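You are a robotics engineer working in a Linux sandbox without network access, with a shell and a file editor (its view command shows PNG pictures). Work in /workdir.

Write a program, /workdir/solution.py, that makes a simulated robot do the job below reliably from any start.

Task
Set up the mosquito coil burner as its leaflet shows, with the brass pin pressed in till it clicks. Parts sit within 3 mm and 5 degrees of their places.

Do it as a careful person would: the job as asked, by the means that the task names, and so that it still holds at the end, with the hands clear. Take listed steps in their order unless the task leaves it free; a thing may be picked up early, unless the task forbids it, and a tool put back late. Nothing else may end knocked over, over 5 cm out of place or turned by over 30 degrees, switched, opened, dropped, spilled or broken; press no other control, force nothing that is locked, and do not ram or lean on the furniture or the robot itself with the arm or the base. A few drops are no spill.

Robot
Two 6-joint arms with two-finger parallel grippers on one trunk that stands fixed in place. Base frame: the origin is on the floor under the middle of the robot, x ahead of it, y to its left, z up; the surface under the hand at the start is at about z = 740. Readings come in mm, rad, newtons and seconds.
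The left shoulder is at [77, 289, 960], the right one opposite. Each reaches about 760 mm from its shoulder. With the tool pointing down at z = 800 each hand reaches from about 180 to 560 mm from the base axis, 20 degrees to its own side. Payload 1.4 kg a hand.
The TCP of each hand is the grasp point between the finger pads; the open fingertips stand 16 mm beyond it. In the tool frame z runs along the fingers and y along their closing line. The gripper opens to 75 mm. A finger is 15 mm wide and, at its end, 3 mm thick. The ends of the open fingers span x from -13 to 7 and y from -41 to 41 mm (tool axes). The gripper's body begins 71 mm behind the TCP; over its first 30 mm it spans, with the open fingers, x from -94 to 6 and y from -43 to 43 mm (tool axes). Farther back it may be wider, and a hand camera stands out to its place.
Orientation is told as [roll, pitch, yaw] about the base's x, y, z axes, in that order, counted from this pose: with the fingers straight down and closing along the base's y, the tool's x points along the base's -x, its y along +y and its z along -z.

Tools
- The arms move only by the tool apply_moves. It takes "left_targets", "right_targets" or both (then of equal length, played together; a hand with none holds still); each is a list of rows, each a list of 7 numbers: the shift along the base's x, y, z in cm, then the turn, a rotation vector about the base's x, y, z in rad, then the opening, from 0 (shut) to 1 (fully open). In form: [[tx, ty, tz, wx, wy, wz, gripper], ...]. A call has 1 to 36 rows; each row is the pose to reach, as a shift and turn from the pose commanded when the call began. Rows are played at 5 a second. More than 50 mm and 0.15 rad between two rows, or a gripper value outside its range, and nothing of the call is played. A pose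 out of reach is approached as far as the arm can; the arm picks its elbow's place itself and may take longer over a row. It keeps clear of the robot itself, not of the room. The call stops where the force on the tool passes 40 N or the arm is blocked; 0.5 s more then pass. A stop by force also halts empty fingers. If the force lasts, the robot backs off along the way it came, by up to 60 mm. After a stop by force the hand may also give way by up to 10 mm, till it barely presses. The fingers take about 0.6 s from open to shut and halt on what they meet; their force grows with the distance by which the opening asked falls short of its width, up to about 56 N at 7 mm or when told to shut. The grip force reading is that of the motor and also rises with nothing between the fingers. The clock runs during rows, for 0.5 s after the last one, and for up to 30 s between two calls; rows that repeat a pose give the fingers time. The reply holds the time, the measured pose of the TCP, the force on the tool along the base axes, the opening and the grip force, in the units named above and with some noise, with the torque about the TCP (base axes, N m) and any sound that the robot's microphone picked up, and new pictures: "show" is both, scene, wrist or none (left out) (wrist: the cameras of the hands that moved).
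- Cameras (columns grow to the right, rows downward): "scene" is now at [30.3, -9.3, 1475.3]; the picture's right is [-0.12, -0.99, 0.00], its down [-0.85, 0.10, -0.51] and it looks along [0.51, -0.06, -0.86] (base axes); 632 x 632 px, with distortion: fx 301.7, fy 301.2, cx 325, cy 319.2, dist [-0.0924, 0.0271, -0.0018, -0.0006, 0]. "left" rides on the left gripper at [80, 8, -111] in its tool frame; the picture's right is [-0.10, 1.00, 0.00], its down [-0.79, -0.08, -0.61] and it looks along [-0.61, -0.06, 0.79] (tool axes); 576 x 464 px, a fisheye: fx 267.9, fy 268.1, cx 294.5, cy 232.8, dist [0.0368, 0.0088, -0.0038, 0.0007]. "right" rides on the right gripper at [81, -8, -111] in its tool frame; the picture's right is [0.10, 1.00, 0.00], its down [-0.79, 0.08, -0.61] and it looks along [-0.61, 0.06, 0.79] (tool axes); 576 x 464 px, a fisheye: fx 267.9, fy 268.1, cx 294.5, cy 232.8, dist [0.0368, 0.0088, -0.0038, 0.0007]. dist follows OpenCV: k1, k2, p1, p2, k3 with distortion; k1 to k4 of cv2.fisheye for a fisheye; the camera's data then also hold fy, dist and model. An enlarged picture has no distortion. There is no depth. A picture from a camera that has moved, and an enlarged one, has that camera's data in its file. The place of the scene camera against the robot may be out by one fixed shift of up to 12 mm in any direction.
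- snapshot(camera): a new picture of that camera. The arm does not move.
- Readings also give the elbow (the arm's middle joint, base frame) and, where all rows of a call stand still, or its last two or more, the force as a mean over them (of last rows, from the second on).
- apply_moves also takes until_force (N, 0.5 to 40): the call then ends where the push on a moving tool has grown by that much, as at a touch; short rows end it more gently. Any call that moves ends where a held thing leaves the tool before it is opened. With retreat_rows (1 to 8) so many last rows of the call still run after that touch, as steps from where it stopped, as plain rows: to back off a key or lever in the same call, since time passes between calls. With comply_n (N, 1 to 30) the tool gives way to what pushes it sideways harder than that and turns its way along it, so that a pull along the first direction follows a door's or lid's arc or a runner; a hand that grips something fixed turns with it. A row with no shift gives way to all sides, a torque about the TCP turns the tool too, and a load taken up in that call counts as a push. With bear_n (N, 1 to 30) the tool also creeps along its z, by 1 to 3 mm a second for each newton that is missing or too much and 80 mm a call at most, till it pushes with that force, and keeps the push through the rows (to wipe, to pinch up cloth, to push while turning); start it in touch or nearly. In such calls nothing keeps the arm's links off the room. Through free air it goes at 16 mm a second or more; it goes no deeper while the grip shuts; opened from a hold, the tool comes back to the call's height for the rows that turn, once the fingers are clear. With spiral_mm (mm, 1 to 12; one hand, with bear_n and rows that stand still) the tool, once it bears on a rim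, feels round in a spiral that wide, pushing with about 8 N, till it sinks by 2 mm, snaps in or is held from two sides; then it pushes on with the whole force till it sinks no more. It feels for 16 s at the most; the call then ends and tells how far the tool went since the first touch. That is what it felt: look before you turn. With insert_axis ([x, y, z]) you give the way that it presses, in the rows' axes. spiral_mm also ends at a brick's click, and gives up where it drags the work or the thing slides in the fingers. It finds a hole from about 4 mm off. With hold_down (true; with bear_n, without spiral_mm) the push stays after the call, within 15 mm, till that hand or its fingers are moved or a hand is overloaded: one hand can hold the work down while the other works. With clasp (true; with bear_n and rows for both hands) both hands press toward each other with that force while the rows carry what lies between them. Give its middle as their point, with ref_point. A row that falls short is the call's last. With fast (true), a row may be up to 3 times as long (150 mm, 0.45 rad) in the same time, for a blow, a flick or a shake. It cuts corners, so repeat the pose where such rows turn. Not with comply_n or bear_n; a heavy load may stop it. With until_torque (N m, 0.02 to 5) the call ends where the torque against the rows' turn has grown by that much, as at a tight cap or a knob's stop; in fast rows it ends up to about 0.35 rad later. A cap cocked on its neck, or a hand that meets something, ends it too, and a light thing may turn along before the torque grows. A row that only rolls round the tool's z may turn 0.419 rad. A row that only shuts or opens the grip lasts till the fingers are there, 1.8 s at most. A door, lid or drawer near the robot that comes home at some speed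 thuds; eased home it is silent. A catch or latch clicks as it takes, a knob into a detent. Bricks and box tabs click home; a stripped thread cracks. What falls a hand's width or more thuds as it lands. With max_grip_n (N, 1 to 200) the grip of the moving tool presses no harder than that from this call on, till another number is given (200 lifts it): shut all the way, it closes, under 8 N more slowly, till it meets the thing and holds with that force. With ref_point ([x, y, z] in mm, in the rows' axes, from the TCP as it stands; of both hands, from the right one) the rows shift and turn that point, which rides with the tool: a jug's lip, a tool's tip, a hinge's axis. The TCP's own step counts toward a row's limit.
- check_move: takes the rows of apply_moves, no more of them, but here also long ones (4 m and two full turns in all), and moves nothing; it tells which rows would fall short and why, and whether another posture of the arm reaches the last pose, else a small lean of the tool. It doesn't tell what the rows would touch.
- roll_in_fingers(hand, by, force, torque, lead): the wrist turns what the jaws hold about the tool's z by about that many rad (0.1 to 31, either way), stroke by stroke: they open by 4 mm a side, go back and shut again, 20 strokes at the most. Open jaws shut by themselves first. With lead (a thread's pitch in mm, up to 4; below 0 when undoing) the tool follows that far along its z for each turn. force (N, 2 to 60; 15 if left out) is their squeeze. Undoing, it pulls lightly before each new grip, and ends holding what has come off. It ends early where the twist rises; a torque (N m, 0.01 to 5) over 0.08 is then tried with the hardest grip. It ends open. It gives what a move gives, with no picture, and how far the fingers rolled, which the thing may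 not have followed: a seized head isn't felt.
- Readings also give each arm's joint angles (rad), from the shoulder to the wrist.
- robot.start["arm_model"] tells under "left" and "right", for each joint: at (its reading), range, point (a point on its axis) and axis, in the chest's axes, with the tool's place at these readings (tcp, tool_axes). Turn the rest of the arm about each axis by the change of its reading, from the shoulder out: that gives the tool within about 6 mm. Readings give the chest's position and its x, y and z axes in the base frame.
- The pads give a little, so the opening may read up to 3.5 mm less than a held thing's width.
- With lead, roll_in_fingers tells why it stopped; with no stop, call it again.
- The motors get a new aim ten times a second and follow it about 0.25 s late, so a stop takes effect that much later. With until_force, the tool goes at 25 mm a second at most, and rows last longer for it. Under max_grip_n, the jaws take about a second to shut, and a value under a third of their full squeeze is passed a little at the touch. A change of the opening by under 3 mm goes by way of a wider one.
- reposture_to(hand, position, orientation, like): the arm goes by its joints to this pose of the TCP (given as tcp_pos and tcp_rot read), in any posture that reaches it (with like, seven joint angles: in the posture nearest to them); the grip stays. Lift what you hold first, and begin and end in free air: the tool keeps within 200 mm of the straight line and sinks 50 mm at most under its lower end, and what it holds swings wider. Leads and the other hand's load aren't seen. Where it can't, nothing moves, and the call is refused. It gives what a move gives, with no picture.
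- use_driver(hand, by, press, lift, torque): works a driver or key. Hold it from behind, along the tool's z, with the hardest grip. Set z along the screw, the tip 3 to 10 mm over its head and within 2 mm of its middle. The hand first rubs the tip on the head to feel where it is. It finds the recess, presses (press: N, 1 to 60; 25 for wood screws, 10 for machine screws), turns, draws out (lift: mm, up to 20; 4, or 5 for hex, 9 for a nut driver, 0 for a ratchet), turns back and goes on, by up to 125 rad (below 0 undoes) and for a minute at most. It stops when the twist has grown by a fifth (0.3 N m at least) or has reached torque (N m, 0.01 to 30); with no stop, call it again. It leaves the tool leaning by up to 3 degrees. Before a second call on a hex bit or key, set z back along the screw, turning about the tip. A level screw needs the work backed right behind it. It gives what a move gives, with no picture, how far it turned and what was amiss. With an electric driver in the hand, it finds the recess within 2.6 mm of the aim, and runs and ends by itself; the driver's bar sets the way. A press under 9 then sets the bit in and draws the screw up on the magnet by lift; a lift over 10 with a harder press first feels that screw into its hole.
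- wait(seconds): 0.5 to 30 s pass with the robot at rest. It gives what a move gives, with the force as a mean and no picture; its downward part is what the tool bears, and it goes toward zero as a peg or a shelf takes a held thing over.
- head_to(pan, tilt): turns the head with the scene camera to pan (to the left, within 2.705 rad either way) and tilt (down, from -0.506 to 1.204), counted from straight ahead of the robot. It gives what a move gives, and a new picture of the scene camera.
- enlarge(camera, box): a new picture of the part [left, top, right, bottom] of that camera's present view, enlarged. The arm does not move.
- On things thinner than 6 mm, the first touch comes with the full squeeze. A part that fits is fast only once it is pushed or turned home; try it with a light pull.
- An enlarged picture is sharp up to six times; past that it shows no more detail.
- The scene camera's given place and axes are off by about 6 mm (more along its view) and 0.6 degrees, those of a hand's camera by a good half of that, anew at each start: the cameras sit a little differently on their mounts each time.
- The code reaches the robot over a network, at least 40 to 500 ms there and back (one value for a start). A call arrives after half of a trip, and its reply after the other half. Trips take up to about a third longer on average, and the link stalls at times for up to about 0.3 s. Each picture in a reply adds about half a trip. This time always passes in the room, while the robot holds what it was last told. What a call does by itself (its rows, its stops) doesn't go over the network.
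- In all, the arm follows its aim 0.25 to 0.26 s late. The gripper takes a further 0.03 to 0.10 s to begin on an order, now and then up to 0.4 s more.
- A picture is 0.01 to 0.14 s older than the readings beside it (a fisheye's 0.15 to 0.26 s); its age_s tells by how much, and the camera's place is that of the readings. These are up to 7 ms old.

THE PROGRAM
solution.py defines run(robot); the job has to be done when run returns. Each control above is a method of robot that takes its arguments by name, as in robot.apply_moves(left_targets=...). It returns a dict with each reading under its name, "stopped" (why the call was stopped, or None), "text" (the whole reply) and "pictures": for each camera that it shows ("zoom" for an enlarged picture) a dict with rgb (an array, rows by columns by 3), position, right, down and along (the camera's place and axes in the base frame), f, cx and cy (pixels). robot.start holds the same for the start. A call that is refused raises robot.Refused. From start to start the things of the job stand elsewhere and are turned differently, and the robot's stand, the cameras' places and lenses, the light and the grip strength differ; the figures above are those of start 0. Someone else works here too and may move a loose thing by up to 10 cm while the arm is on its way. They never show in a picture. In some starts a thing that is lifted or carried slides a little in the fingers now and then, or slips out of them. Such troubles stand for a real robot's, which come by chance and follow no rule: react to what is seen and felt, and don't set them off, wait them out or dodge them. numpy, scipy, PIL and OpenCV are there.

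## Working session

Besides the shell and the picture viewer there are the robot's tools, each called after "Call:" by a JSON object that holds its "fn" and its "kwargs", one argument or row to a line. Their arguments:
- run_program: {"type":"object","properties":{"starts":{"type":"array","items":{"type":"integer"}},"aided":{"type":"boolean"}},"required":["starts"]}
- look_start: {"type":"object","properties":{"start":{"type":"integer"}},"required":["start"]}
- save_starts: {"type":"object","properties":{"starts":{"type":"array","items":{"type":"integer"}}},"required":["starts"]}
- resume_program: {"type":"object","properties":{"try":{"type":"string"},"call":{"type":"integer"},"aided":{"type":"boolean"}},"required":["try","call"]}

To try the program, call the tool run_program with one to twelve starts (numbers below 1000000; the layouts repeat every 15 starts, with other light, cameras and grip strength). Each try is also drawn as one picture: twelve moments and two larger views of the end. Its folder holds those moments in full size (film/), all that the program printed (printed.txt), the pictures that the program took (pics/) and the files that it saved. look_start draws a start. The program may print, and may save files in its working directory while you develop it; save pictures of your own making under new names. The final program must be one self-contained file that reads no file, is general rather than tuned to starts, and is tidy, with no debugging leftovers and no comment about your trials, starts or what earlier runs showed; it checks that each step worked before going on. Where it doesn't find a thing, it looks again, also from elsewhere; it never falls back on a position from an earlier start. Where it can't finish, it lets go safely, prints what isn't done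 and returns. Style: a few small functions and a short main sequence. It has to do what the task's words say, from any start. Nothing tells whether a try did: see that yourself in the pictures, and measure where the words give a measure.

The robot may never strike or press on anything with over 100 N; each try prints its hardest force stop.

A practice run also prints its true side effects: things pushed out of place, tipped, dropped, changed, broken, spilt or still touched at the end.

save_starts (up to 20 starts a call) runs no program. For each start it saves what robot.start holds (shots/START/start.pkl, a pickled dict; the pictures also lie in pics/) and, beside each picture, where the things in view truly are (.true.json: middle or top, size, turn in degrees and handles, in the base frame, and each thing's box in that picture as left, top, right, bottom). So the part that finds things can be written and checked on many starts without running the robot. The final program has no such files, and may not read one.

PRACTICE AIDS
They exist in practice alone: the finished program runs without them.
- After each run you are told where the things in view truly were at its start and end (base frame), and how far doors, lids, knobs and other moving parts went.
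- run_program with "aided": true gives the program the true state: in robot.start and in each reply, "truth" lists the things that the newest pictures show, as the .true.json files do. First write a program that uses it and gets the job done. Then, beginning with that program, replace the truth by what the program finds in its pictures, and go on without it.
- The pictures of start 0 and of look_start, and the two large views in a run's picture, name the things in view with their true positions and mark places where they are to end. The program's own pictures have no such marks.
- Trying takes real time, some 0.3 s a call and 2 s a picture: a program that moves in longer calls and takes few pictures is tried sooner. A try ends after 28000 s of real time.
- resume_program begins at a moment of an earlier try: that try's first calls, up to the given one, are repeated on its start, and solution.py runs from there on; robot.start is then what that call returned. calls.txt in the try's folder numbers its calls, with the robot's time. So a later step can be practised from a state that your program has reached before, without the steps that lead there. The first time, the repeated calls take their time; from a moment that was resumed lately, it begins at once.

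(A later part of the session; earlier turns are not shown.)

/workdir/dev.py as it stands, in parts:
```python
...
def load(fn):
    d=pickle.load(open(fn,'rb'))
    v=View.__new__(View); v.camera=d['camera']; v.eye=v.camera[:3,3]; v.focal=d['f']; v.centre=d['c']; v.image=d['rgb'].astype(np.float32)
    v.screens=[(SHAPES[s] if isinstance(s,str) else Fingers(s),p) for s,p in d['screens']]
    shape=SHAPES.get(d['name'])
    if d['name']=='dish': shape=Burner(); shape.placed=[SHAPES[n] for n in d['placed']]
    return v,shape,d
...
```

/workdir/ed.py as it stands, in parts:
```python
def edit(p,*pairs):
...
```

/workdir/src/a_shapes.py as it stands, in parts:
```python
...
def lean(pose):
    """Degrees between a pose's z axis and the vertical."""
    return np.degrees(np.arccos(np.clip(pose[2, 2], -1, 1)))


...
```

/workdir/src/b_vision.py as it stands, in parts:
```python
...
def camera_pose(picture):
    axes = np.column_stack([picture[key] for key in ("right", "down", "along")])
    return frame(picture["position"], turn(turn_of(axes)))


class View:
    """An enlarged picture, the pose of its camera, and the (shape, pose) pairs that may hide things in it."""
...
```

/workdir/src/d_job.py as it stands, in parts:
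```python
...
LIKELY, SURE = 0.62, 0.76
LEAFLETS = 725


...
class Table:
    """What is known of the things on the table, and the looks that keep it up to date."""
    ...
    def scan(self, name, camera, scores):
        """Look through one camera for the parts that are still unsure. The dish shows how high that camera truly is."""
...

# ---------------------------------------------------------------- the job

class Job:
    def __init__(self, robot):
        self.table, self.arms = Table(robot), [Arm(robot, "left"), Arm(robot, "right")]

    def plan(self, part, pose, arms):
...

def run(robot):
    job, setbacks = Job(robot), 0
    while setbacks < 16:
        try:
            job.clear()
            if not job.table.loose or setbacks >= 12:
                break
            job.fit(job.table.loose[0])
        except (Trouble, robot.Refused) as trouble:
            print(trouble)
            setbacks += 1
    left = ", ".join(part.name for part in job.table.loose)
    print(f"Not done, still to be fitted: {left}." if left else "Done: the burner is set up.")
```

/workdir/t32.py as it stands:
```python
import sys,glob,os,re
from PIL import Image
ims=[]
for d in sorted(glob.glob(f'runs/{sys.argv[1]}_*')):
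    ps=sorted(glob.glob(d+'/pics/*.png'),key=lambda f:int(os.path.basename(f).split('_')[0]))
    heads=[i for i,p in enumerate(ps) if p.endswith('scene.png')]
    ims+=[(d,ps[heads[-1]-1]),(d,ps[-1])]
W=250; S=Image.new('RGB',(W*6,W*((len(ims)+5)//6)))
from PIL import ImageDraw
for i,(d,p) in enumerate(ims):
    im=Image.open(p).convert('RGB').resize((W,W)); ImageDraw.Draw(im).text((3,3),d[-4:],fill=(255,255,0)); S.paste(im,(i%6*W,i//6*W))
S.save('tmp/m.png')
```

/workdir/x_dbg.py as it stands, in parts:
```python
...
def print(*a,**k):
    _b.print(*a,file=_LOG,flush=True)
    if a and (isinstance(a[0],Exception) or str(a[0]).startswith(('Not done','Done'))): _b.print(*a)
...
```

View /workdir/tmp/m.png

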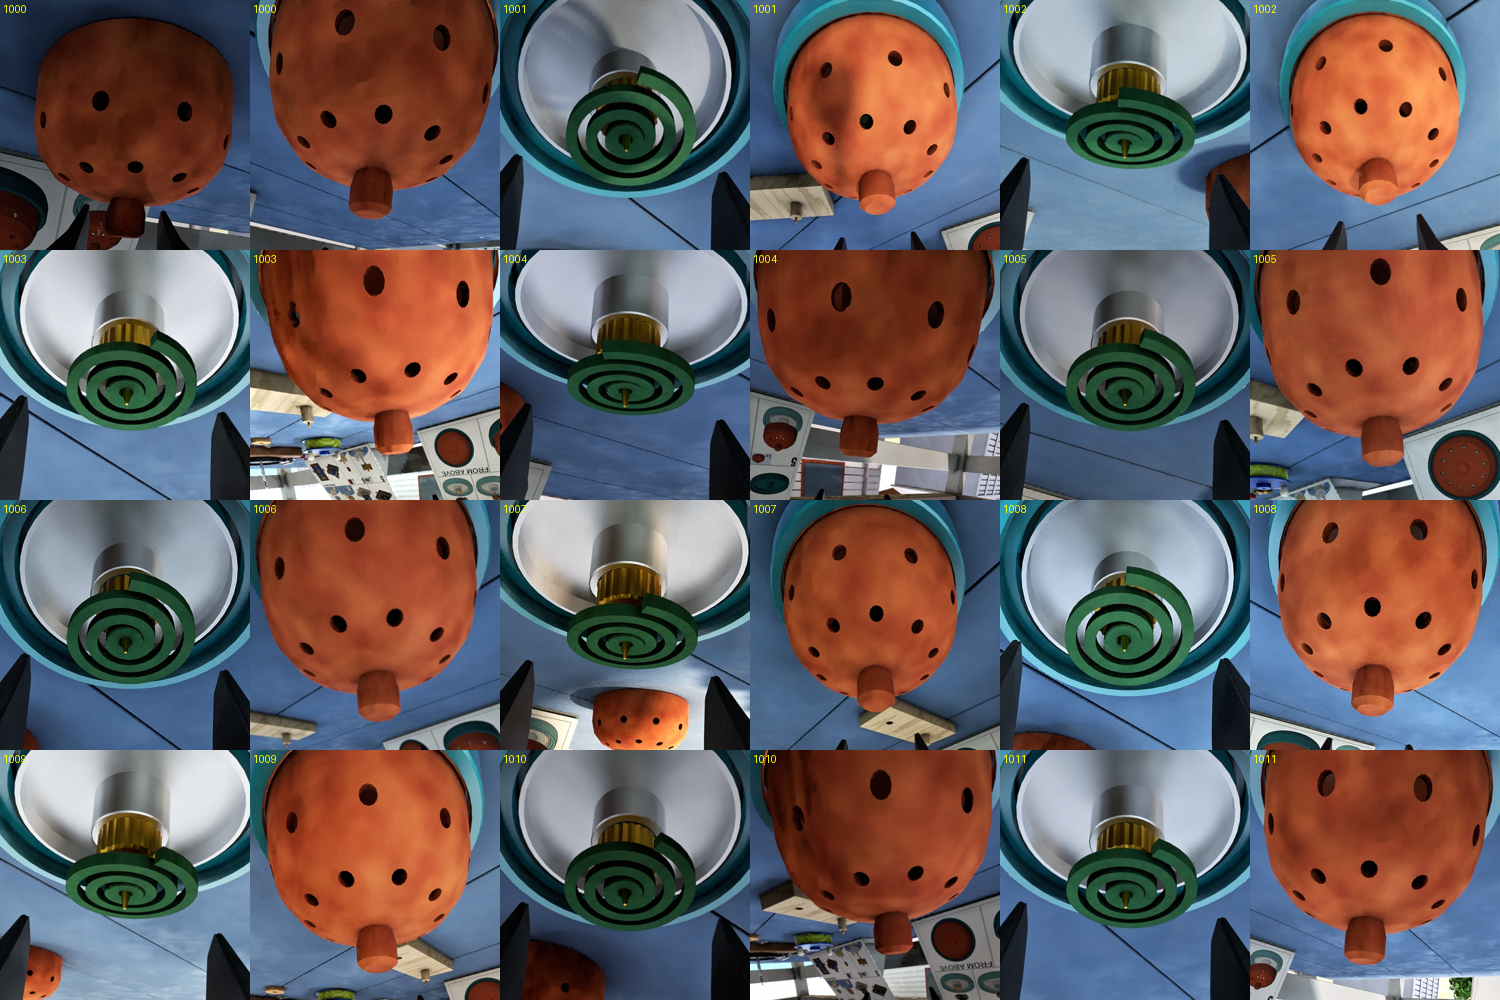

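Call:
{"fn": "run_program", "kwargs": {
  "starts": [1012,1013,1014,2015,2016,2017,2018,2019,2020,2021,2022,2023]
}}

```text
start 1012: the program ran to its end; ended at 510 s after 224 calls; force stops 0; side effects: none; picture: runs/057_start1012/film.png
truly, at the start (base frame, mm): burner dish middle [447.0, 72.0, 756.0], turned 59.0 degrees; ash pan middle [652.0, 34.0, 750.0], turned -28.0 degrees; mosquito coil middle [489.0, -120.0, 778.0], turned -86.0 degrees; burner cover middle [521.0, 356.0, 780.0], turned 94.0 degrees; coil pin middle [530.0, 237.0, 761.0], turned -179.0 degrees; coil rest middle [454.0, -122.0, 761.0], turned -86.0 degrees; new drag disc middle [470.0, -380.0, 744.0], turned -90.0 degrees; reel spool middle [610.0, -355.0, 765.0], turned -90.0 degrees
truly, at the end (base frame, mm): burner dish middle [447.0, 72.0, 756.0], turned 59.0 degrees; ash pan middle [446.0, 72.0, 762.0], turned -12.0 degrees; mosquito coil middle [447.0, 72.0, 795.0], turned -61.0 degrees; burner cover middle [447.0, 72.0, 802.0], turned 57.0 degrees; coil pin middle [447.0, 72.0, 782.0], turned 91.0 degrees; new drag disc middle [470.0, -380.0, 744.0], turned -90.0 degrees; scrap tray middle [490.0, -730.0, 751.0], turned -90.0 degrees
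Done: the burner is set up.

start 1013: the program ran to its end; ended at 546 s after 238 calls; force stops 0; side effects: none; picture: runs/057_start1013/film.png
truly, at the start (base frame, mm): burner dish middle [417.0, 41.0, 756.0], turned -45.0 degrees; ash pan middle [427.0, 251.0, 750.0], turned -119.0 degrees; mosquito coil middle [460.0, -145.0, 778.0], turned -116.0 degrees; burner cover middle [635.0, 256.0, 780.0], turned -43.0 degrees; coil pin middle [569.0, 83.0, 761.0], turned -67.0 degrees; coil rest middle [429.0, -130.0, 761.0], turned -116.0 degrees
truly, at the end (base frame, mm): burner dish middle [417.0, 41.0, 756.0], turned -45.0 degrees; ash pan middle [418.0, 41.0, 762.0], turned -137.0 degrees; mosquito coil middle [418.0, 42.0, 795.0], turned -60.0 degrees; burner cover middle [417.0, 41.0, 802.0], turned -75.0 degrees; coil pin middle [417.0, 41.0, 782.0], turned -80.0 degrees; new drag disc middle [470.0, -430.0, 744.0], turned -90.0 degrees
the ash pan is not where it was
the left arm was stopped: stopped in row 5 (left hand): the held thing left the tool; the commanded pose is now the measured one
Done: the burner is set up.

start 1014: the program ran to its end; ended at 477 s after 206 calls; force stops 0; side effects: none; picture: runs/057_start1014/film.png
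truly, at the start (base frame, mm): burner dish middle [486.0, 47.0, 756.0], turned -153.0 degrees; ash pan middle [351.0, 210.0, 750.0], turned 178.0 degrees; mosquito coil middle [510.0, -99.0, 778.0], turned -94.0 degrees; burner cover middle [587.0, 313.0, 780.0], turned -141.0 degrees; coil pin middle [610.0, 16.0, 761.0], turned 33.0 degrees; new drag disc middle [470.0, -380.0, 744.0], turned -90.0 degrees; coil rest middle [475.0, -96.0, 761.0], turned -94.0 degrees; reel spool middle [610.0, -355.0, 765.0], turned -90.0 degrees; scrap tray middle [490.0, -730.0, 751.0], turned -90.0 degrees
truly, at the end (base frame, mm): burner dish middle [487.0, 46.0, 756.0], turned -153.0 degrees; ash pan middle [486.0, 47.0, 762.0], turned 164.0 degrees; mosquito coil middle [487.0, 46.0, 795.0], turned -58.0 degrees; burner cover middle [486.0, 47.0, 802.0], turned -174.0 degrees; new drag disc middle [470.0, -380.0, 744.0], turned -90.0 degrees; scrap tray middle [490.0, -730.0, 751.0], turned -90.0 degrees
Done: the burner is set up.

start 2015: the program ran to its end; ended at 411 s after 197 calls; force stops 0; side effects: none; picture: runs/057_start2015/film.png
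truly, at the start (base frame, mm): burner dish middle [447.0, -42.0, 756.0], turned 33.0 degrees; ash pan middle [599.0, 226.0, 750.0], turned 70.0 degrees; mosquito coil middle [556.0, -270.0, 778.0], turned -106.0 degrees; burner cover middle [630.0, 11.0, 780.0], turned 95.0 degrees; coil pin middle [299.0, -199.0, 761.0], turned -167.0 degrees; coil rest middle [522.0, -260.0, 761.0], turned -106.0 degrees; new drag disc middle [470.0, -530.0, 744.0], turned -90.0 degrees
truly, at the end (base frame, mm): burner dish middle [447.0, -42.0, 756.0], turned 33.0 degrees; ash pan middle [448.0, -42.0, 762.0], turned 35.0 degrees; mosquito coil middle [448.0, -42.0, 795.0], turned -66.0 degrees; burner cover middle [447.0, -42.0, 802.0], turned 80.0 degrees; coil pin middle [447.0, -42.0, 782.0], turned -156.0 degrees; new drag disc middle [470.0, -530.0, 744.0], turned -90.0 degrees; coil rest middle [521.0, -260.0, 761.0], turned -106.0 degrees
Done: the burner is set up.

start 2016: the program ran to its end; ended at 431 s after 204 calls; force stops 0; side effects: none; picture: runs/057_start2016/film.png
truly, at the start (base frame, mm): burner dish middle [400.0, 83.0, 756.0], turned -5.0 degrees; ash pan middle [494.0, 351.0, 750.0], turned -92.0 degrees; mosquito coil middle [498.0, -50.0, 778.0], turned -87.0 degrees; burner cover middle [658.0, -52.0, 780.0], turned -3.0 degrees; coil pin middle [505.0, -199.0, 761.0], turned 96.0 degrees; coil rest middle [463.0, -52.0, 761.0], turned -87.0 degrees; new drag disc middle [470.0, -330.0, 744.0], turned -90.0 degrees; reel spool middle [610.0, -305.0, 765.0], turned -90.0 degrees
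truly, at the end (base frame, mm): burner dish middle [400.0, 83.0, 756.0], turned -5.0 degrees; ash pan middle [400.0, 83.0, 762.0], turned -132.0 degrees; mosquito coil middle [400.0, 83.0, 795.0], turned -53.0 degrees; burner cover middle [399.0, 83.0, 802.0], turned 22.0 degrees; coil pin middle [400.0, 83.0, 782.0], turned 130.0 degrees; new drag disc middle [470.0, -330.0, 744.0], turned -90.0 degrees; scrap tray middle [490.0, -680.0, 751.0], turned -90.0 degrees
Done: the burner is set up.

start 2017: the program ran to its end; ended at 443 s after 214 calls; force stops 0; side effects: none; picture: runs/057_start2017/film.png
truly, at the start (base frame, mm): burner dish middle [447.0, 72.0, 756.0], turned 59.0 degrees; ash pan middle [652.0, 34.0, 750.0], turned -28.0 degrees; mosquito coil middle [489.0, -120.0, 778.0], turned -86.0 degrees; burner cover middle [521.0, 356.0, 780.0], turned 94.0 degrees; coil pin middle [530.0, 237.0, 761.0], turned -179.0 degrees; new drag disc middle [470.0, -380.0, 744.0], turned -90.0 degrees; reel spool middle [610.0, -355.0, 765.0], turned -90.0 degrees; coil rest middle [454.0, -122.0, 761.0], turned -86.0 degrees; scrap tray middle [490.0, -730.0, 751.0], turned -90.0 degrees; pressure plate middle [680.0, -455.0, 746.0], turned -90.0 degrees
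truly, at the end (base frame, mm): burner dish middle [447.0, 72.0, 756.0], turned 59.0 degrees; ash pan middle [448.0, 72.0, 762.0], turned -12.0 degrees; mosquito coil middle [447.0, 73.0, 795.0], turned -54.0 degrees; burner cover middle [447.0, 73.0, 802.0], turned 56.0 degrees; coil pin middle [447.0, 72.0, 782.0], turned 146.0 degrees; new drag disc middle [470.0, -380.0, 744.0], turned -90.0 degrees; scrap tray middle [490.0, -730.0, 751.0], turned -90.0 degrees
Done: the burner is set up.

start 2018: the program ran to its end; ended at 524 s after 223 calls; force stops 0; side effects: none; picture: runs/057_start2018/film.png
truly, at the start (base frame, mm): burner dish middle [417.0, 41.0, 756.0], turned -45.0 degrees; ash pan middle [427.0, 251.0, 750.0], turned -119.0 degrees; mosquito coil middle [460.0, -145.0, 778.0], turned -116.0 degrees; burner cover middle [635.0, 256.0, 780.0], turned -43.0 degrees; coil pin middle [569.0, 83.0, 761.0], turned -67.0 degrees; coil rest middle [429.0, -130.0, 761.0], turned -116.0 degrees
truly, at the end (base frame, mm): burner dish middle [417.0, 41.0, 756.0], turned -45.0 degrees; ash pan middle [418.0, 40.0, 762.0], turned -139.0 degrees; mosquito coil middle [418.0, 42.0, 795.0], turned -60.0 degrees; burner cover middle [417.0, 41.0, 802.0], turned -75.0 degrees; new drag disc middle [470.0, -430.0, 744.0], turned -90.0 degrees
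the left arm was stopped: stopped in row 4 (left hand): the held thing left the tool; the commanded pose is now the measured one
Done: the burner is set up.

start 2019: the program ran to its end; ended at 465 s after 195 calls; force stops 0; side effects: none; picture: runs/057_start2019/film.png
truly, at the start (base frame, mm): burner dish middle [486.0, 47.0, 756.0], turned -153.0 degrees; ash pan middle [351.0, 210.0, 750.0], turned 178.0 degrees; mosquito coil middle [510.0, -99.0, 778.0], turned -94.0 degrees; burner cover middle [587.0, 313.0, 780.0], turned -141.0 degrees; coil pin middle [610.0, 16.0, 761.0], turned 33.0 degrees; coil rest middle [475.0, -96.0, 761.0], turned -94.0 degrees; new drag disc middle [470.0, -380.0, 744.0], turned -90.0 degrees; reel spool middle [610.0, -355.0, 765.0], turned -90.0 degrees
truly, at the end (base frame, mm): burner dish middle [486.0, 47.0, 756.0], turned -153.0 degrees; ash pan middle [487.0, 47.0, 762.0], turned 164.0 degrees; mosquito coil middle [487.0, 47.0, 795.0], turned -57.0 degrees; burner cover middle [485.0, 47.0, 802.0], turned -173.0 degrees; new drag disc middle [470.0, -380.0, 744.0], turned -90.0 degrees; scrap tray middle [490.0, -730.0, 751.0], turned -90.0 degrees
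Done: the burner is set up.

start 2020: the program ran to its end; ended at 441 s after 190 calls; force stops 0; side effects: none; picture: runs/057_start2020/film.png
truly, at the start (base frame, mm): burner dish middle [418.0, -11.0, 756.0], turned -140.0 degrees; ash pan middle [535.0, 232.0, 750.0], turned 132.0 degrees; mosquito coil middle [574.0, -287.0, 778.0], turned -111.0 degrees; burner cover middle [615.0, -68.0, 780.0], turned -157.0 degrees; coil pin middle [394.0, -183.0, 761.0], turned -1.0 degrees; coil rest middle [542.0, -275.0, 761.0], turned -111.0 degrees; new drag disc middle [470.0, -530.0, 744.0], turned -90.0 degrees
truly, at the end (base frame, mm): burner dish middle [418.0, -11.0, 756.0], turned -140.0 degrees; ash pan middle [418.0, -10.0, 762.0], turned 102.0 degrees; mosquito coil middle [418.0, -11.0, 795.0], turned -63.0 degrees; burner cover middle [419.0, -12.0, 802.0], turned -143.0 degrees; coil pin middle [418.0, -11.0, 783.0], turned 18.0 degrees; new drag disc middle [470.0, -530.0, 744.0], turned -90.0 degrees; coil rest middle [542.0, -274.0, 761.0], turned -111.0 degrees
Done: the burner is set up.

start 2021: the program ran to its end; ended at 440 s after 198 calls; force stops 0; side effects: none; picture: runs/057_start2021/film.png
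truly, at the start (base frame, mm): burner dish middle [413.0, -31.0, 756.0], turned -133.0 degrees; ash pan middle [395.0, 206.0, 750.0], turned 4.0 degrees; mosquito coil middle [426.0, -195.0, 778.0], turned -50.0 degrees; burner cover middle [588.0, 97.0, 780.0], turned 14.0 degrees; coil pin middle [605.0, -194.0, 761.0], turned -67.0 degrees; coil rest middle [399.0, -217.0, 761.0], turned -50.0 degrees
truly, at the end (base frame, mm): burner dish middle [413.0, -31.0, 756.0], turned -132.0 degrees; ash pan middle [414.0, -31.0, 762.0], turned -24.0 degrees; mosquito coil middle [413.0, -30.0, 795.0], turned -68.0 degrees; burner cover middle [412.0, -30.0, 802.0], turned -8.0 degrees; new drag disc middle [470.0, -530.0, 744.0], turned -90.0 degrees; coil rest middle [397.0, -217.0, 761.0], turned -50.0 degrees
Done: the burner is set up.

start 2022: the program ran to its end; ended at 990 s after 385 calls; force stops 0; side effects: none; picture: runs/057_start2022/film.png
truly, at the start (base frame, mm): burner dish middle [487.0, 48.0, 756.0], turned 173.0 degrees; ash pan middle [638.0, 14.0, 750.0], turned 20.0 degrees; mosquito coil middle [426.0, -237.0, 778.0], turned -76.0 degrees; burner cover middle [519.0, 245.0, 780.0], turned 5.0 degrees; coil pin middle [422.0, -127.0, 761.0], turned -41.0 degrees; coil rest middle [392.0, -246.0, 761.0], turned -76.0 degrees
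truly, at the end (base frame, mm): burner dish middle [487.0, 49.0, 756.0], turned 173.0 degrees; ash pan middle [488.0, 49.0, 762.0], turned 39.0 degrees; mosquito coil middle [488.0, 49.0, 795.0], turned -50.0 degrees; burner cover middle [487.0, 49.0, 802.0], turned -18.0 degrees; coil pin middle [487.0, 49.0, 782.0], turned 100.0 degrees; new drag disc middle [470.0, -530.0, 744.0], turned -90.0 degrees; coil rest middle [392.0, -245.0, 761.0], turned -75.0 degrees
the ash pan is not where it was
the right arm was stopped: stopped in row 16 (right hand): the held thing left the tool; the commanded pose is now the measured one
the pin needs a new grip
the pin needs a new grip
the left arm was stopped: stopped in row 12 (left hand): the held thing left the tool; the commanded pose is now the measured one
the pin needs a new grip
the pin cannot be fitted in this grip
Done: the burner is set up.

start 2023: the program ran to its end; ended at 741 s after 358 calls; force stops 0; side effects: none; picture: runs/057_start2023/film.png
truly, at the start (base frame, mm): burner dish middle [419.0, 19.0, 756.0], turned 50.0 degrees; ash pan middle [506.0, 227.0, 750.0], turned -116.0 degrees; mosquito coil middle [475.0, -178.0, 778.0], turned -84.0 degrees; burner cover middle [716.0, 66.0, 780.0], turned -73.0 degrees; coil pin middle [596.0, -258.0, 761.0], turned -130.0 degrees; new drag disc middle [520.0, -480.0, 744.0], turned -90.0 degrees; coil rest middle [440.0, -182.0, 761.0], turned -84.0 degrees
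truly, at the end (base frame, mm): burner dish middle [420.0, 19.0, 756.0], turned 50.0 degrees; ash pan middle [420.0, 19.0, 762.0], turned -145.0 degrees; mosquito coil middle [421.0, 19.0, 795.0], turned -62.0 degrees; burner cover middle [419.0, 18.0, 802.0], turned -92.0 degrees; coil pin middle [420.0, 19.0, 783.0], turned -94.0 degrees; new drag disc middle [520.0, -480.0, 744.0], turned -90.0 degrees; coil rest middle [440.0, -181.0, 761.0], turned -83.0 degrees
Done: the burner is set up.
```

```bash
cd /workdir; for s in 2023 2022 2018 1013 1012 2017; do echo $s $(grep -v "enlarge$\|apply_moves$" runs/057_start$s/calls.txt | awk '{print $1":"$4}'); done; python3 t32.py 057; cat > t33.py <<'E'
import sys,glob,os
from PIL import Image,ImageDraw
d=sys.argv[1]; a,b,st=map(int,sys.argv[2:5])
ps=sorted(glob.glob(d+'/pics/*.png'),key=lambda f:int(os.path.basename(f).split('_')[0]))
print([i for i,p in enumerate(ps) if p.endswith('scene.png')],len(ps))
ps=ps[a:b:st]; W=190; C=8; S=Image.new('RGB',(W*C,W*((len(ps)+C-1)//C)))
for i,p in enumerate(ps):
    im=Image.open(p).convert('RGB').resize((W,W)); ImageDraw.Draw(im).text((3,3),os.path.basename(p)[:3],fill=(255,255,0)); S.paste(im,(i%C*W,i//C*W))
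S.save('tmp/m2.png')
E
python3 t33.py runs/057_start2023 0 200 4
```

```text
2023 5:head_to 95:head_to 185:head_to 271:head_to
2022 5:head_to 19:head_to 71:head_to 91:reposture_to 95:head_to 130:head_to 156:reposture_to 160:head_to 196:head_to 232:head_to 287:head_to 333:head_to
2018 5:head_to 26:reposture_to 30:head_to 75:head_to 129:head_to 177:head_to
1013 5:head_to 19:head_to 41:reposture_to 44:head_to 88:head_to 145:head_to 192:head_to
1012 5:head_to 55:head_to 117:head_to 172:head_to
2017 5:head_to 56:head_to 110:head_to 164:head_to
[0, 5, 71, 134, 194] 257
```

View /workdir/tmp/m2.png

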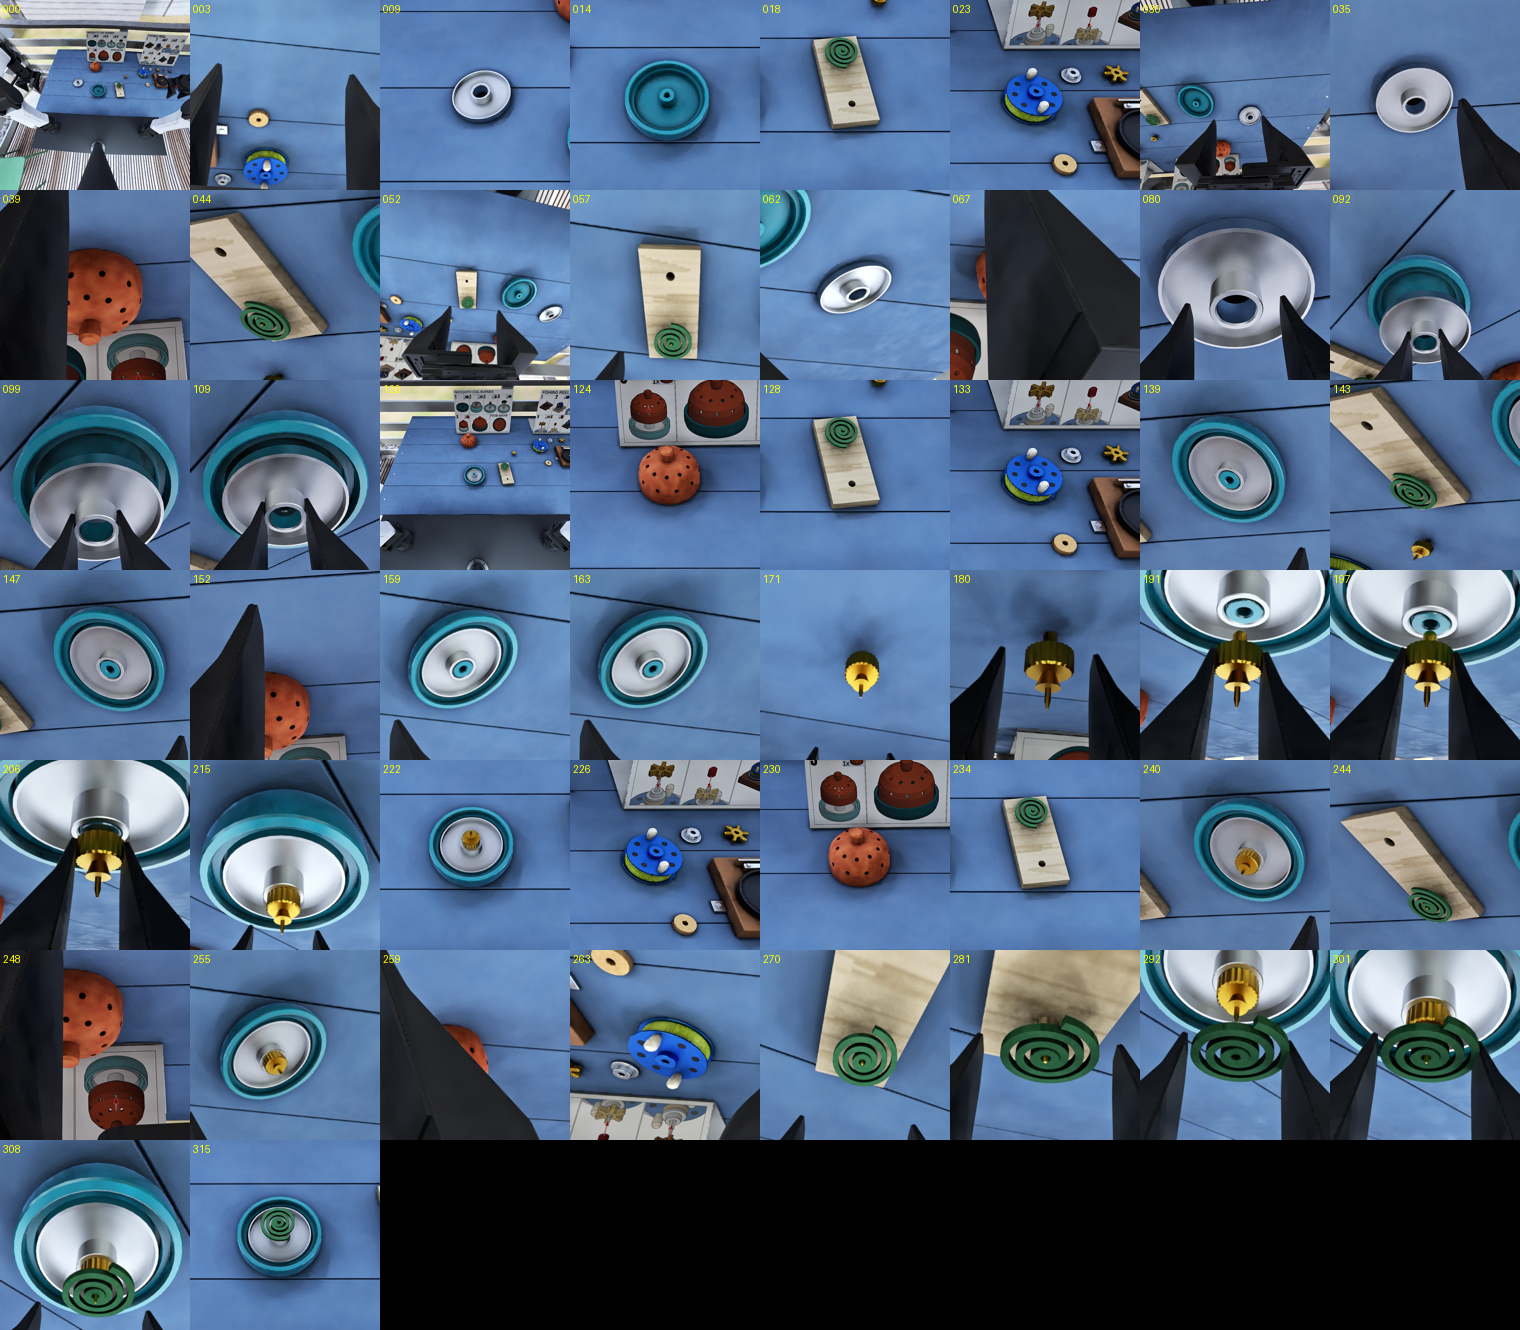

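View /workdir/tmp/m.png

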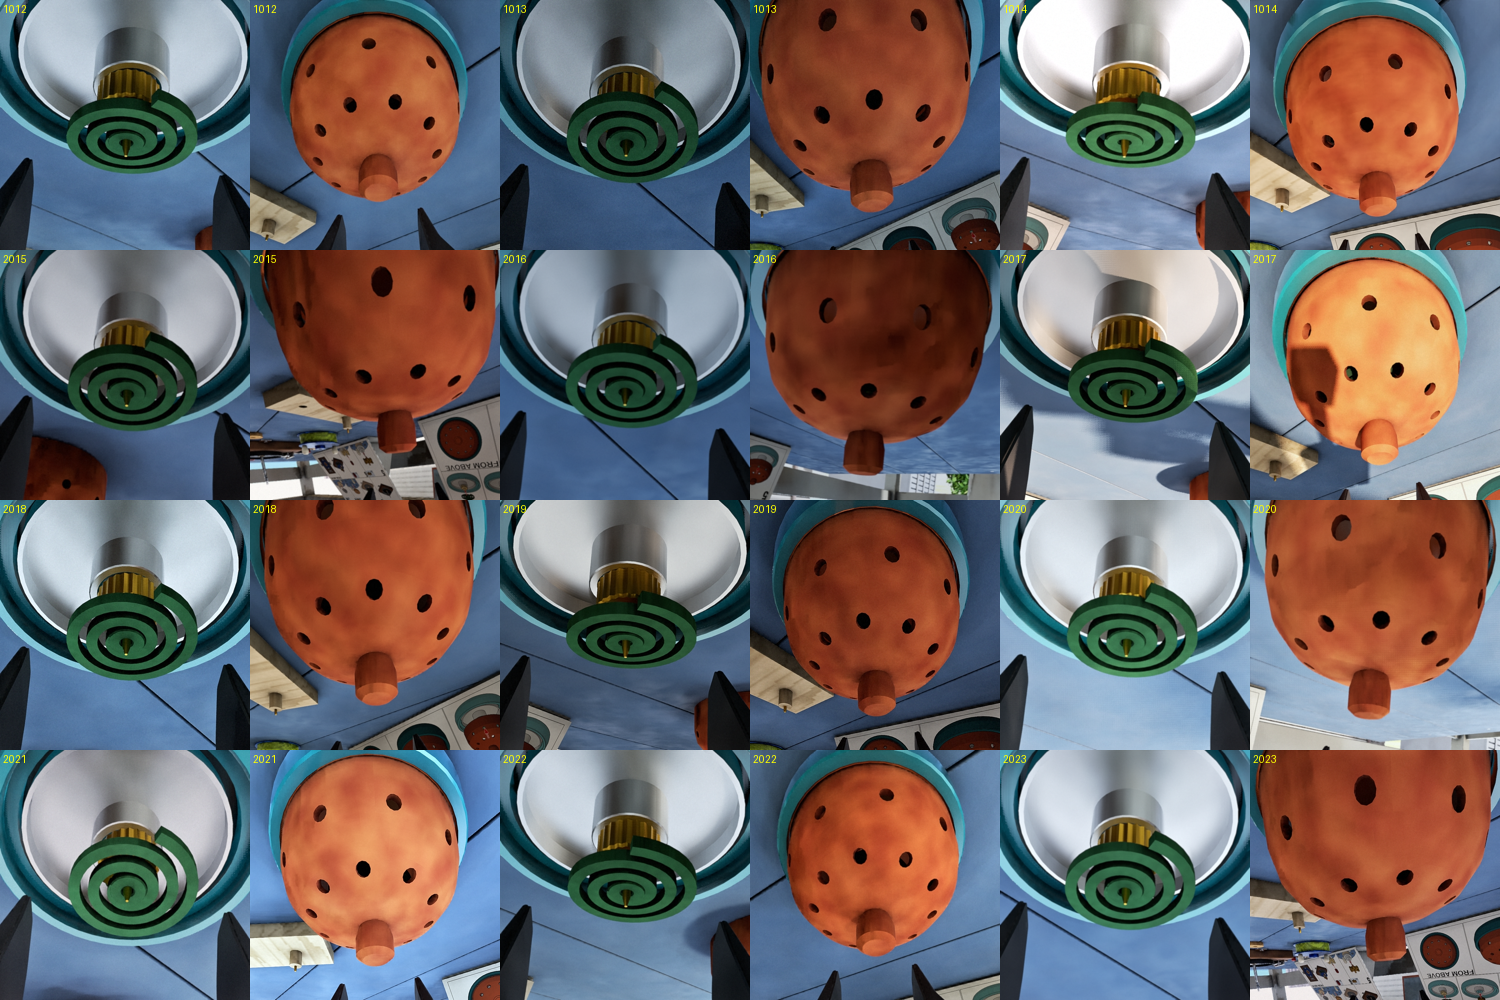

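View /workdir/runs/057_start2022/film.png

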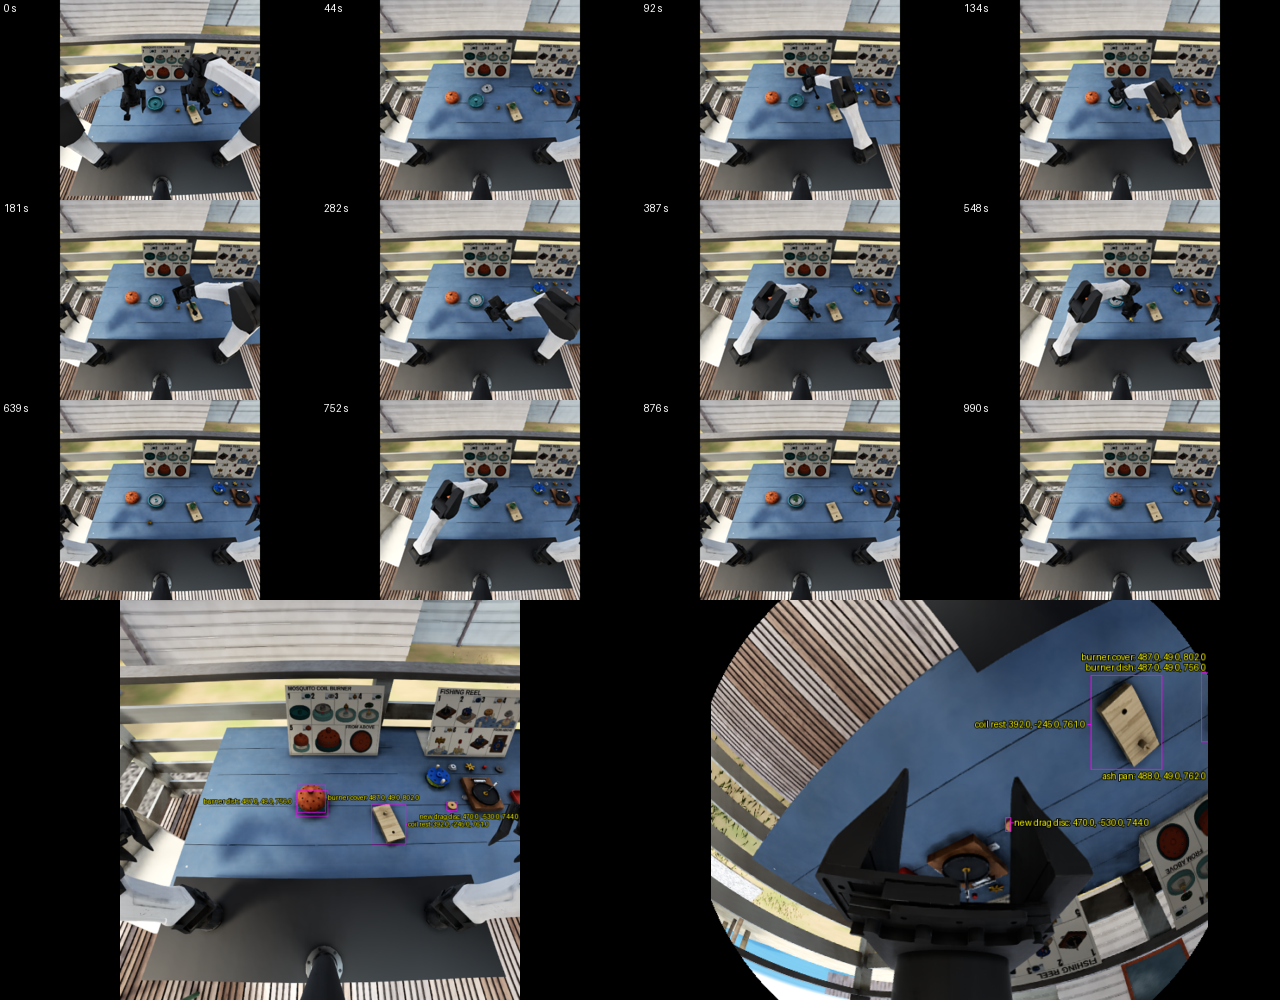

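```bash
cd /workdir; cat > t34.py <<'E'
import glob,re,os
rows=[]
for lg in sorted(glob.glob('runs/0[2-5]*/log.txt')):
    insurvey=False
    for l in open(lg):
        if l.startswith('survey'): insurvey=True
        elif l.lstrip().startswith(('plan','glide','clear')): insurvey=False
        m=re.match(r'\s+#(\d+) ([a-z ]+) ([\d.]+) at \[\s*(\S+)\s+(\S+)\s+(\S+)\s*\] lean (\S+)',l)
        if m and insurvey and float(m[4])>690 and float(m[3])>.6:
            rows.append((os.path.dirname(lg)[5:],m[2],float(m[3]),float(m[4]),float(m[5]),float(m[6]),float(m[7])))
true=[r for r in rows if r[1]=='cover' and int(r[0].split('start')[1])%15 in(13,14) and r[2]>.7 and abs(r[4]-40)<60 and r[3]<745 and r[6]<6]
print(len(true),'true: scores',sorted(r[2] for r in true)[:12],'x',sorted(r[3] for r in true)[-12:])
for r in sorted([r for r in rows if r not in true],key=lambda r:-r[2])[:40]: print(r)
E
python3 t34.py; cat > t35.py <<'E'
from dev import *
from PIL import Image
def zoom(run,n):
    d=json.load(open(f'runs/{run}/pics/{n:03d}_zoom.json')); d['rgb']=np.array(Image.open(f'runs/{run}/pics/{n:03d}_zoom.png').convert('RGB')); return View(d,camera_pose(d))
run='057_start2023'; v=zoom(run,6) if os.path.exists(f'runs/{run}/pics/006_zoom.json') else None
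print(sorted(os.listdir(f'runs/{run}/pics'))[:40:2])
E
python3 t35.py
```

```text
26 true: scores [0.79, 0.8, 0.8, 0.8, 0.81, 0.82, 0.82, 0.83, 0.83, 0.83, 0.83, 0.83] x [715.9, 715.9, 716.0, 716.1, 716.1, 717.2, 717.8, 718.4, 719.0, 719.3, 719.3, 719.5]
('032_start30', 'coil', 0.96, 780.6, 168.9, 707.9, 46.3)
('032_start30', 'coil', 0.93, 787.3, 180.3, 702.5, 46.3)
('038_start47', 'coil', 0.87, 703.5, -143.9, 709.6, 48.8)
('038_start47', 'coil', 0.85, 691.3, -160.5, 724.6, 48.8)
('038_start47', 'coil', 0.82, 692.5, -137.8, 722.2, 48.7)
('043_start225', 'cover', 0.77, 831.3, -164.5, 713.9, 37.3)
('032_start30', 'cover', 0.75, 844.5, -157.4, 713.8, 39.7)
('043_start225', 'cover', 0.74, 819.6, -172.6, 716.7, 25.8)
('032_start30', 'cover', 0.73, 814.8, 6.0, 751.2, 14.1)
('032_start30', 'cover', 0.73, 831.7, -165.8, 716.9, 25.0)
('045_start255', 'cover', 0.73, 852.0, -186.3, 694.8, 1.3)
('045_start255', 'cover', 0.73, 852.1, -186.3, 694.8, 1.2)
('045_start258', 'cover', 0.73, 836.9, -192.5, 685.0, 3.9)
('032_start30', 'cover', 0.72, 834.3, -162.5, 713.9, 13.6)
('038_start46', 'coil', 0.72, 801.6, -1.9, 670.5, 42.9)
('038_start46', 'coil', 0.72, 741.5, 46.6, 732.0, 47.6)
('038_start48', 'cover', 0.72, 851.3, -186.9, 684.9, 3.7)
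('043_start225', 'cover', 0.72, 817.2, -168.5, 717.4, 11.6)
('043_start255', 'cover', 0.72, 851.1, -186.2, 695.1, 0.9)
('045_start255', 'cover', 0.72, 851.6, -186.2, 694.9, 0.9)
('045_start255', 'cover', 0.72, 832.5, -180.7, 710.2, 0.4)
('038_start46', 'coil', 0.71, 787.7, -3.6, 684.5, 43.5)
('045_start258', 'cover', 0.71, 837.6, -192.5, 684.4, 2.7)
('045_start258', 'cover', 0.71, 837.5, -192.4, 685.0, 2.9)
('045_start258', 'cover', 0.71, 837.9, -192.5, 684.3, 2.6)
('026_start17', 'cover', 0.7, 810.4, -44.5, 724.4, 9.7)
('026_start17', 'cover', 0.7, 810.9, -44.6, 718.3, 9.6)
('026_start17', 'cover', 0.7, 810.2, -44.5, 719.6, 9.6)
('032_start30', 'cover', 0.7, 817.2, 5.8, 749.4, 16.4)
('038_start46', 'coil', 0.7, 753.9, -12.4, 727.0, 47.3)
('026_start17', 'cover', 0.69, 786.6, -41.7, 740.9, 9.5)
('026_start17', 'cover', 0.69, 807.4, -44.2, 726.9, 9.8)
('026_start17', 'cover', 0.69, 808.2, -44.1, 720.7, 9.9)
('026_start17', 'cover', 0.69, 787.8, -41.9, 740.8, 9.5)
('038_start46', 'coil', 0.69, 756.2, -6.9, 722.6, 47.4)
('043_start225', 'cover', 0.69, 806.3, -0.4, 745.4, 7.9)
('052_start69', 'pin', 0.69, 714.4, 17.1, 646.4, 49.9)
('052_start69', 'pin', 0.69, 706.7, 19.5, 656.9, 49.7)
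('026_start17', 'cover', 0.68, 789.8, -42.0, 738.2, 9.5)
('026_start17', 'cover', 0.68, 787.4, -41.8, 740.6, 9.6)
['000_left.json', '000_right.json', '000_scene.json', '001_zoom.json', '003_zoom.json', '006_scene.json', '007_zoom.json', '008_zoom.json', '009_zoom.json', '010_zoom.json', '011_zoom.json', '013_zoom.json', '014_zoom.json', '015_zoom.json', '016_zoom.json', '017_zoom.json', '018_zoom.json', '020_zoom.json', '021_zoom.json', '022_zoom.json']
```

```bash
cd /workdir; cat > t35.py <<'E'
from dev import *
from PIL import Image
import sys
run=sys.argv[1]
def pic(f):
    d=json.load(open(f)); d['rgb']=np.array(Image.open(f[:-4]+'png').convert('RGB')); return d
files=sorted(glob.glob(f'runs/{run}/pics/*.json')); files=[f for f in files if 'true' not in f]
i0=[i for i,f in enumerate(files) if f.endswith('scene.json')][1]
class R:
    start={'pictures':{'scene':pic(files[i0])}}; i=i0
    def enlarge(camera,box):
        R.i+=1; return {'pictures':{'zoom':pic(files[R.i])}}
_f=View.find
def f(self,shape,g,*a,**k):
    p,s=_f(self,shape,g,*a,**k); print(os.path.basename(files[R.i]),shape.name,round(s,2),p[:3,3].round(1),round(lean(p),1),flush=True); return p,s
View.find=f
T=Table(R); sc=dict.fromkeys([T.burner]+T.loose,LIKELY); T.scan('scene',camera_pose(pic(files[i0])),sc); print({p.name:round(s,2) for p,s in sc.items()},{p.name:v[:3,3].round() for p,v in T.where.items()})
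E
timeout 300 python3 t35.py 057_start2023
```

```text
008_zoom.json dish 0.88 [423.9  16.9 737.6] 0.4
009_zoom.json ash pan 0.86 [509.6 224.5 740. ] 0.2
010_zoom.json pin 0.91 [ 604.9 -261.2  734.2] 0.7
010_zoom.json pin 0.65 [ 592.8 -255.7  770.8] 47.4
010_zoom.json pin 0.72 [ 590.  -254.4  752.2] 94.8
010_zoom.json pin 0.76 [ 574.9 -249.2  786.2] 130.6
011_zoom.json coil 0.95 [ 480.2 -179.6  774.7] 0.4
013_zoom.json cover 0.86 [727.5  65.5 732.6] 0.8
014_zoom.json cover 0.59 [413.8  15.  755. ] 1.3
015_zoom.json cover 0.44 [543.3 240.4 658.1] 0.9
016_zoom.json cover 0.45 [ 680.1 -468.1  709.6] 1.8
017_zoom.json cover 0.85 [726.7  65.2 733.2] 0.8
018_zoom.json cover 0.29 [ 439.5 -206.9  685.2] 1.4
020_zoom.json cover 0.71 [726.6  64.2 734.4] 5.1
020_zoom.json cover 0.57 [736.6  71.7 726.2] 24.3
020_zoom.json cover 0.6 [745.5  73.2 726.3] 39.3
021_zoom.json cover 0.6 [417.8  18.9 752.6] 8.5
021_zoom.json cover 0.61 [454.7  13.8 702.4] 25.3
021_zoom.json cover 0.64 [448.4  29.6 719.8] 33.6
022_zoom.json cover 0.45 [534.3 235.4 675.1] 12.4
022_zoom.json cover 0.44 [537.6 241.5 663.6] 18.1
022_zoom.json cover 0.47 [567.1 249.2 652.8] 36.6
023_zoom.json cover 0.59 [ 714.7 -492.9  674.2] 9.2
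023_zoom.json cover 0.57 [ 713.9 -493.4  674.4] 18.0
023_zoom.json cover 0.52 [ 725.4 -500.3  688.4] 36.2
025_zoom.json cover 0.75 [723.9  64.8 735.1] 4.5
025_zoom.json cover 0.51 [732.1  71.8 729.2] 24.2
025_zoom.json cover 0.52 [726.3  73.7 737.6] 34.0
026_zoom.json cover 0.3 [ 418.1 -207.1  736.6] 13.4
026_zoom.json cover 0.34 [ 477.4 -206.5  718.3] 24.0
026_zoom.json cover 0.33 [ 431.2 -190.9  703.3] 38.3
{'dish': np.float64(0.87), 'ash pan': np.float64(0.86), 'pin': np.float64(0.91), 'coil': np.float64(0.95), 'cover': np.float64(0.72)} {'dish': array([424.,  17., 740.]), 'ash pan': array([510., 225., 740.]), 'pin': array([ 601., -259.,  740.]), 'coil': array([ 480., -180.,  775.]), 'cover': array([722.,  65., 740.])}
```

```bash
cd /workdir; python3 - <<'E'
from ed import edit
edit('src/d_job.py',("LEAFLETS = 725\n","LEAFLETS = 750  # beyond this x, a shape is likelier a drawing than a part\n"),
 ("def run(robot):\n    job, setbacks = Job(robot), 0\n    while setbacks < 16:","def run(robot):\n    job, setbacks = Job(robot), 0\n    while setbacks < PATIENCE + 4:"),
 ("setbacks >= 12:","setbacks >= PATIENCE:"),
 ("# ---------------------------------------------------------------- the job\n\n","# ---------------------------------------------------------------- the job\n\nPATIENCE = 16  # setbacks after which the hands are only cleared\n\n\n"))
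E
python3 build.py; diff solution.py tmp/final_056.py; timeout 300 python3 t35.py 057_start2023 | tail -3; cp solution.py tmp/final_058.py; cp -r src tmp/src_058
```

```text
998 lines
621c621
< LEAFLETS = 750  # beyond this x, a shape is likelier a drawing than a part
---
> LEAFLETS = 725
783,785d782
< PATIENCE = 16  # setbacks after which the hands are only cleared
< 
< 
988c985
<     while setbacks < PATIENCE + 4:
---
>     while setbacks < 16:
991c988
<             if not job.table.loose or setbacks >= PATIENCE:
---
>             if not job.table.loose or setbacks >= 12:
011_zoom.json coil 0.95 [ 480.2 -179.6  774.7] 0.4
013_zoom.json cover 0.86 [727.5  65.5 732.6] 0.8
{'dish': np.float64(0.87), 'ash pan': np.float64(0.86), 'pin': np.float64(0.91), 'coil': np.float64(0.95), 'cover': np.float64(0.86)} {'dish': array([424.,  17., 740.]), 'ash pan': array([510., 225., 740.]), 'pin': array([ 601., -259.,  740.]), 'coil': array([ 480., -180.,  775.]), 'cover': array([721.,  65., 740.])}
```

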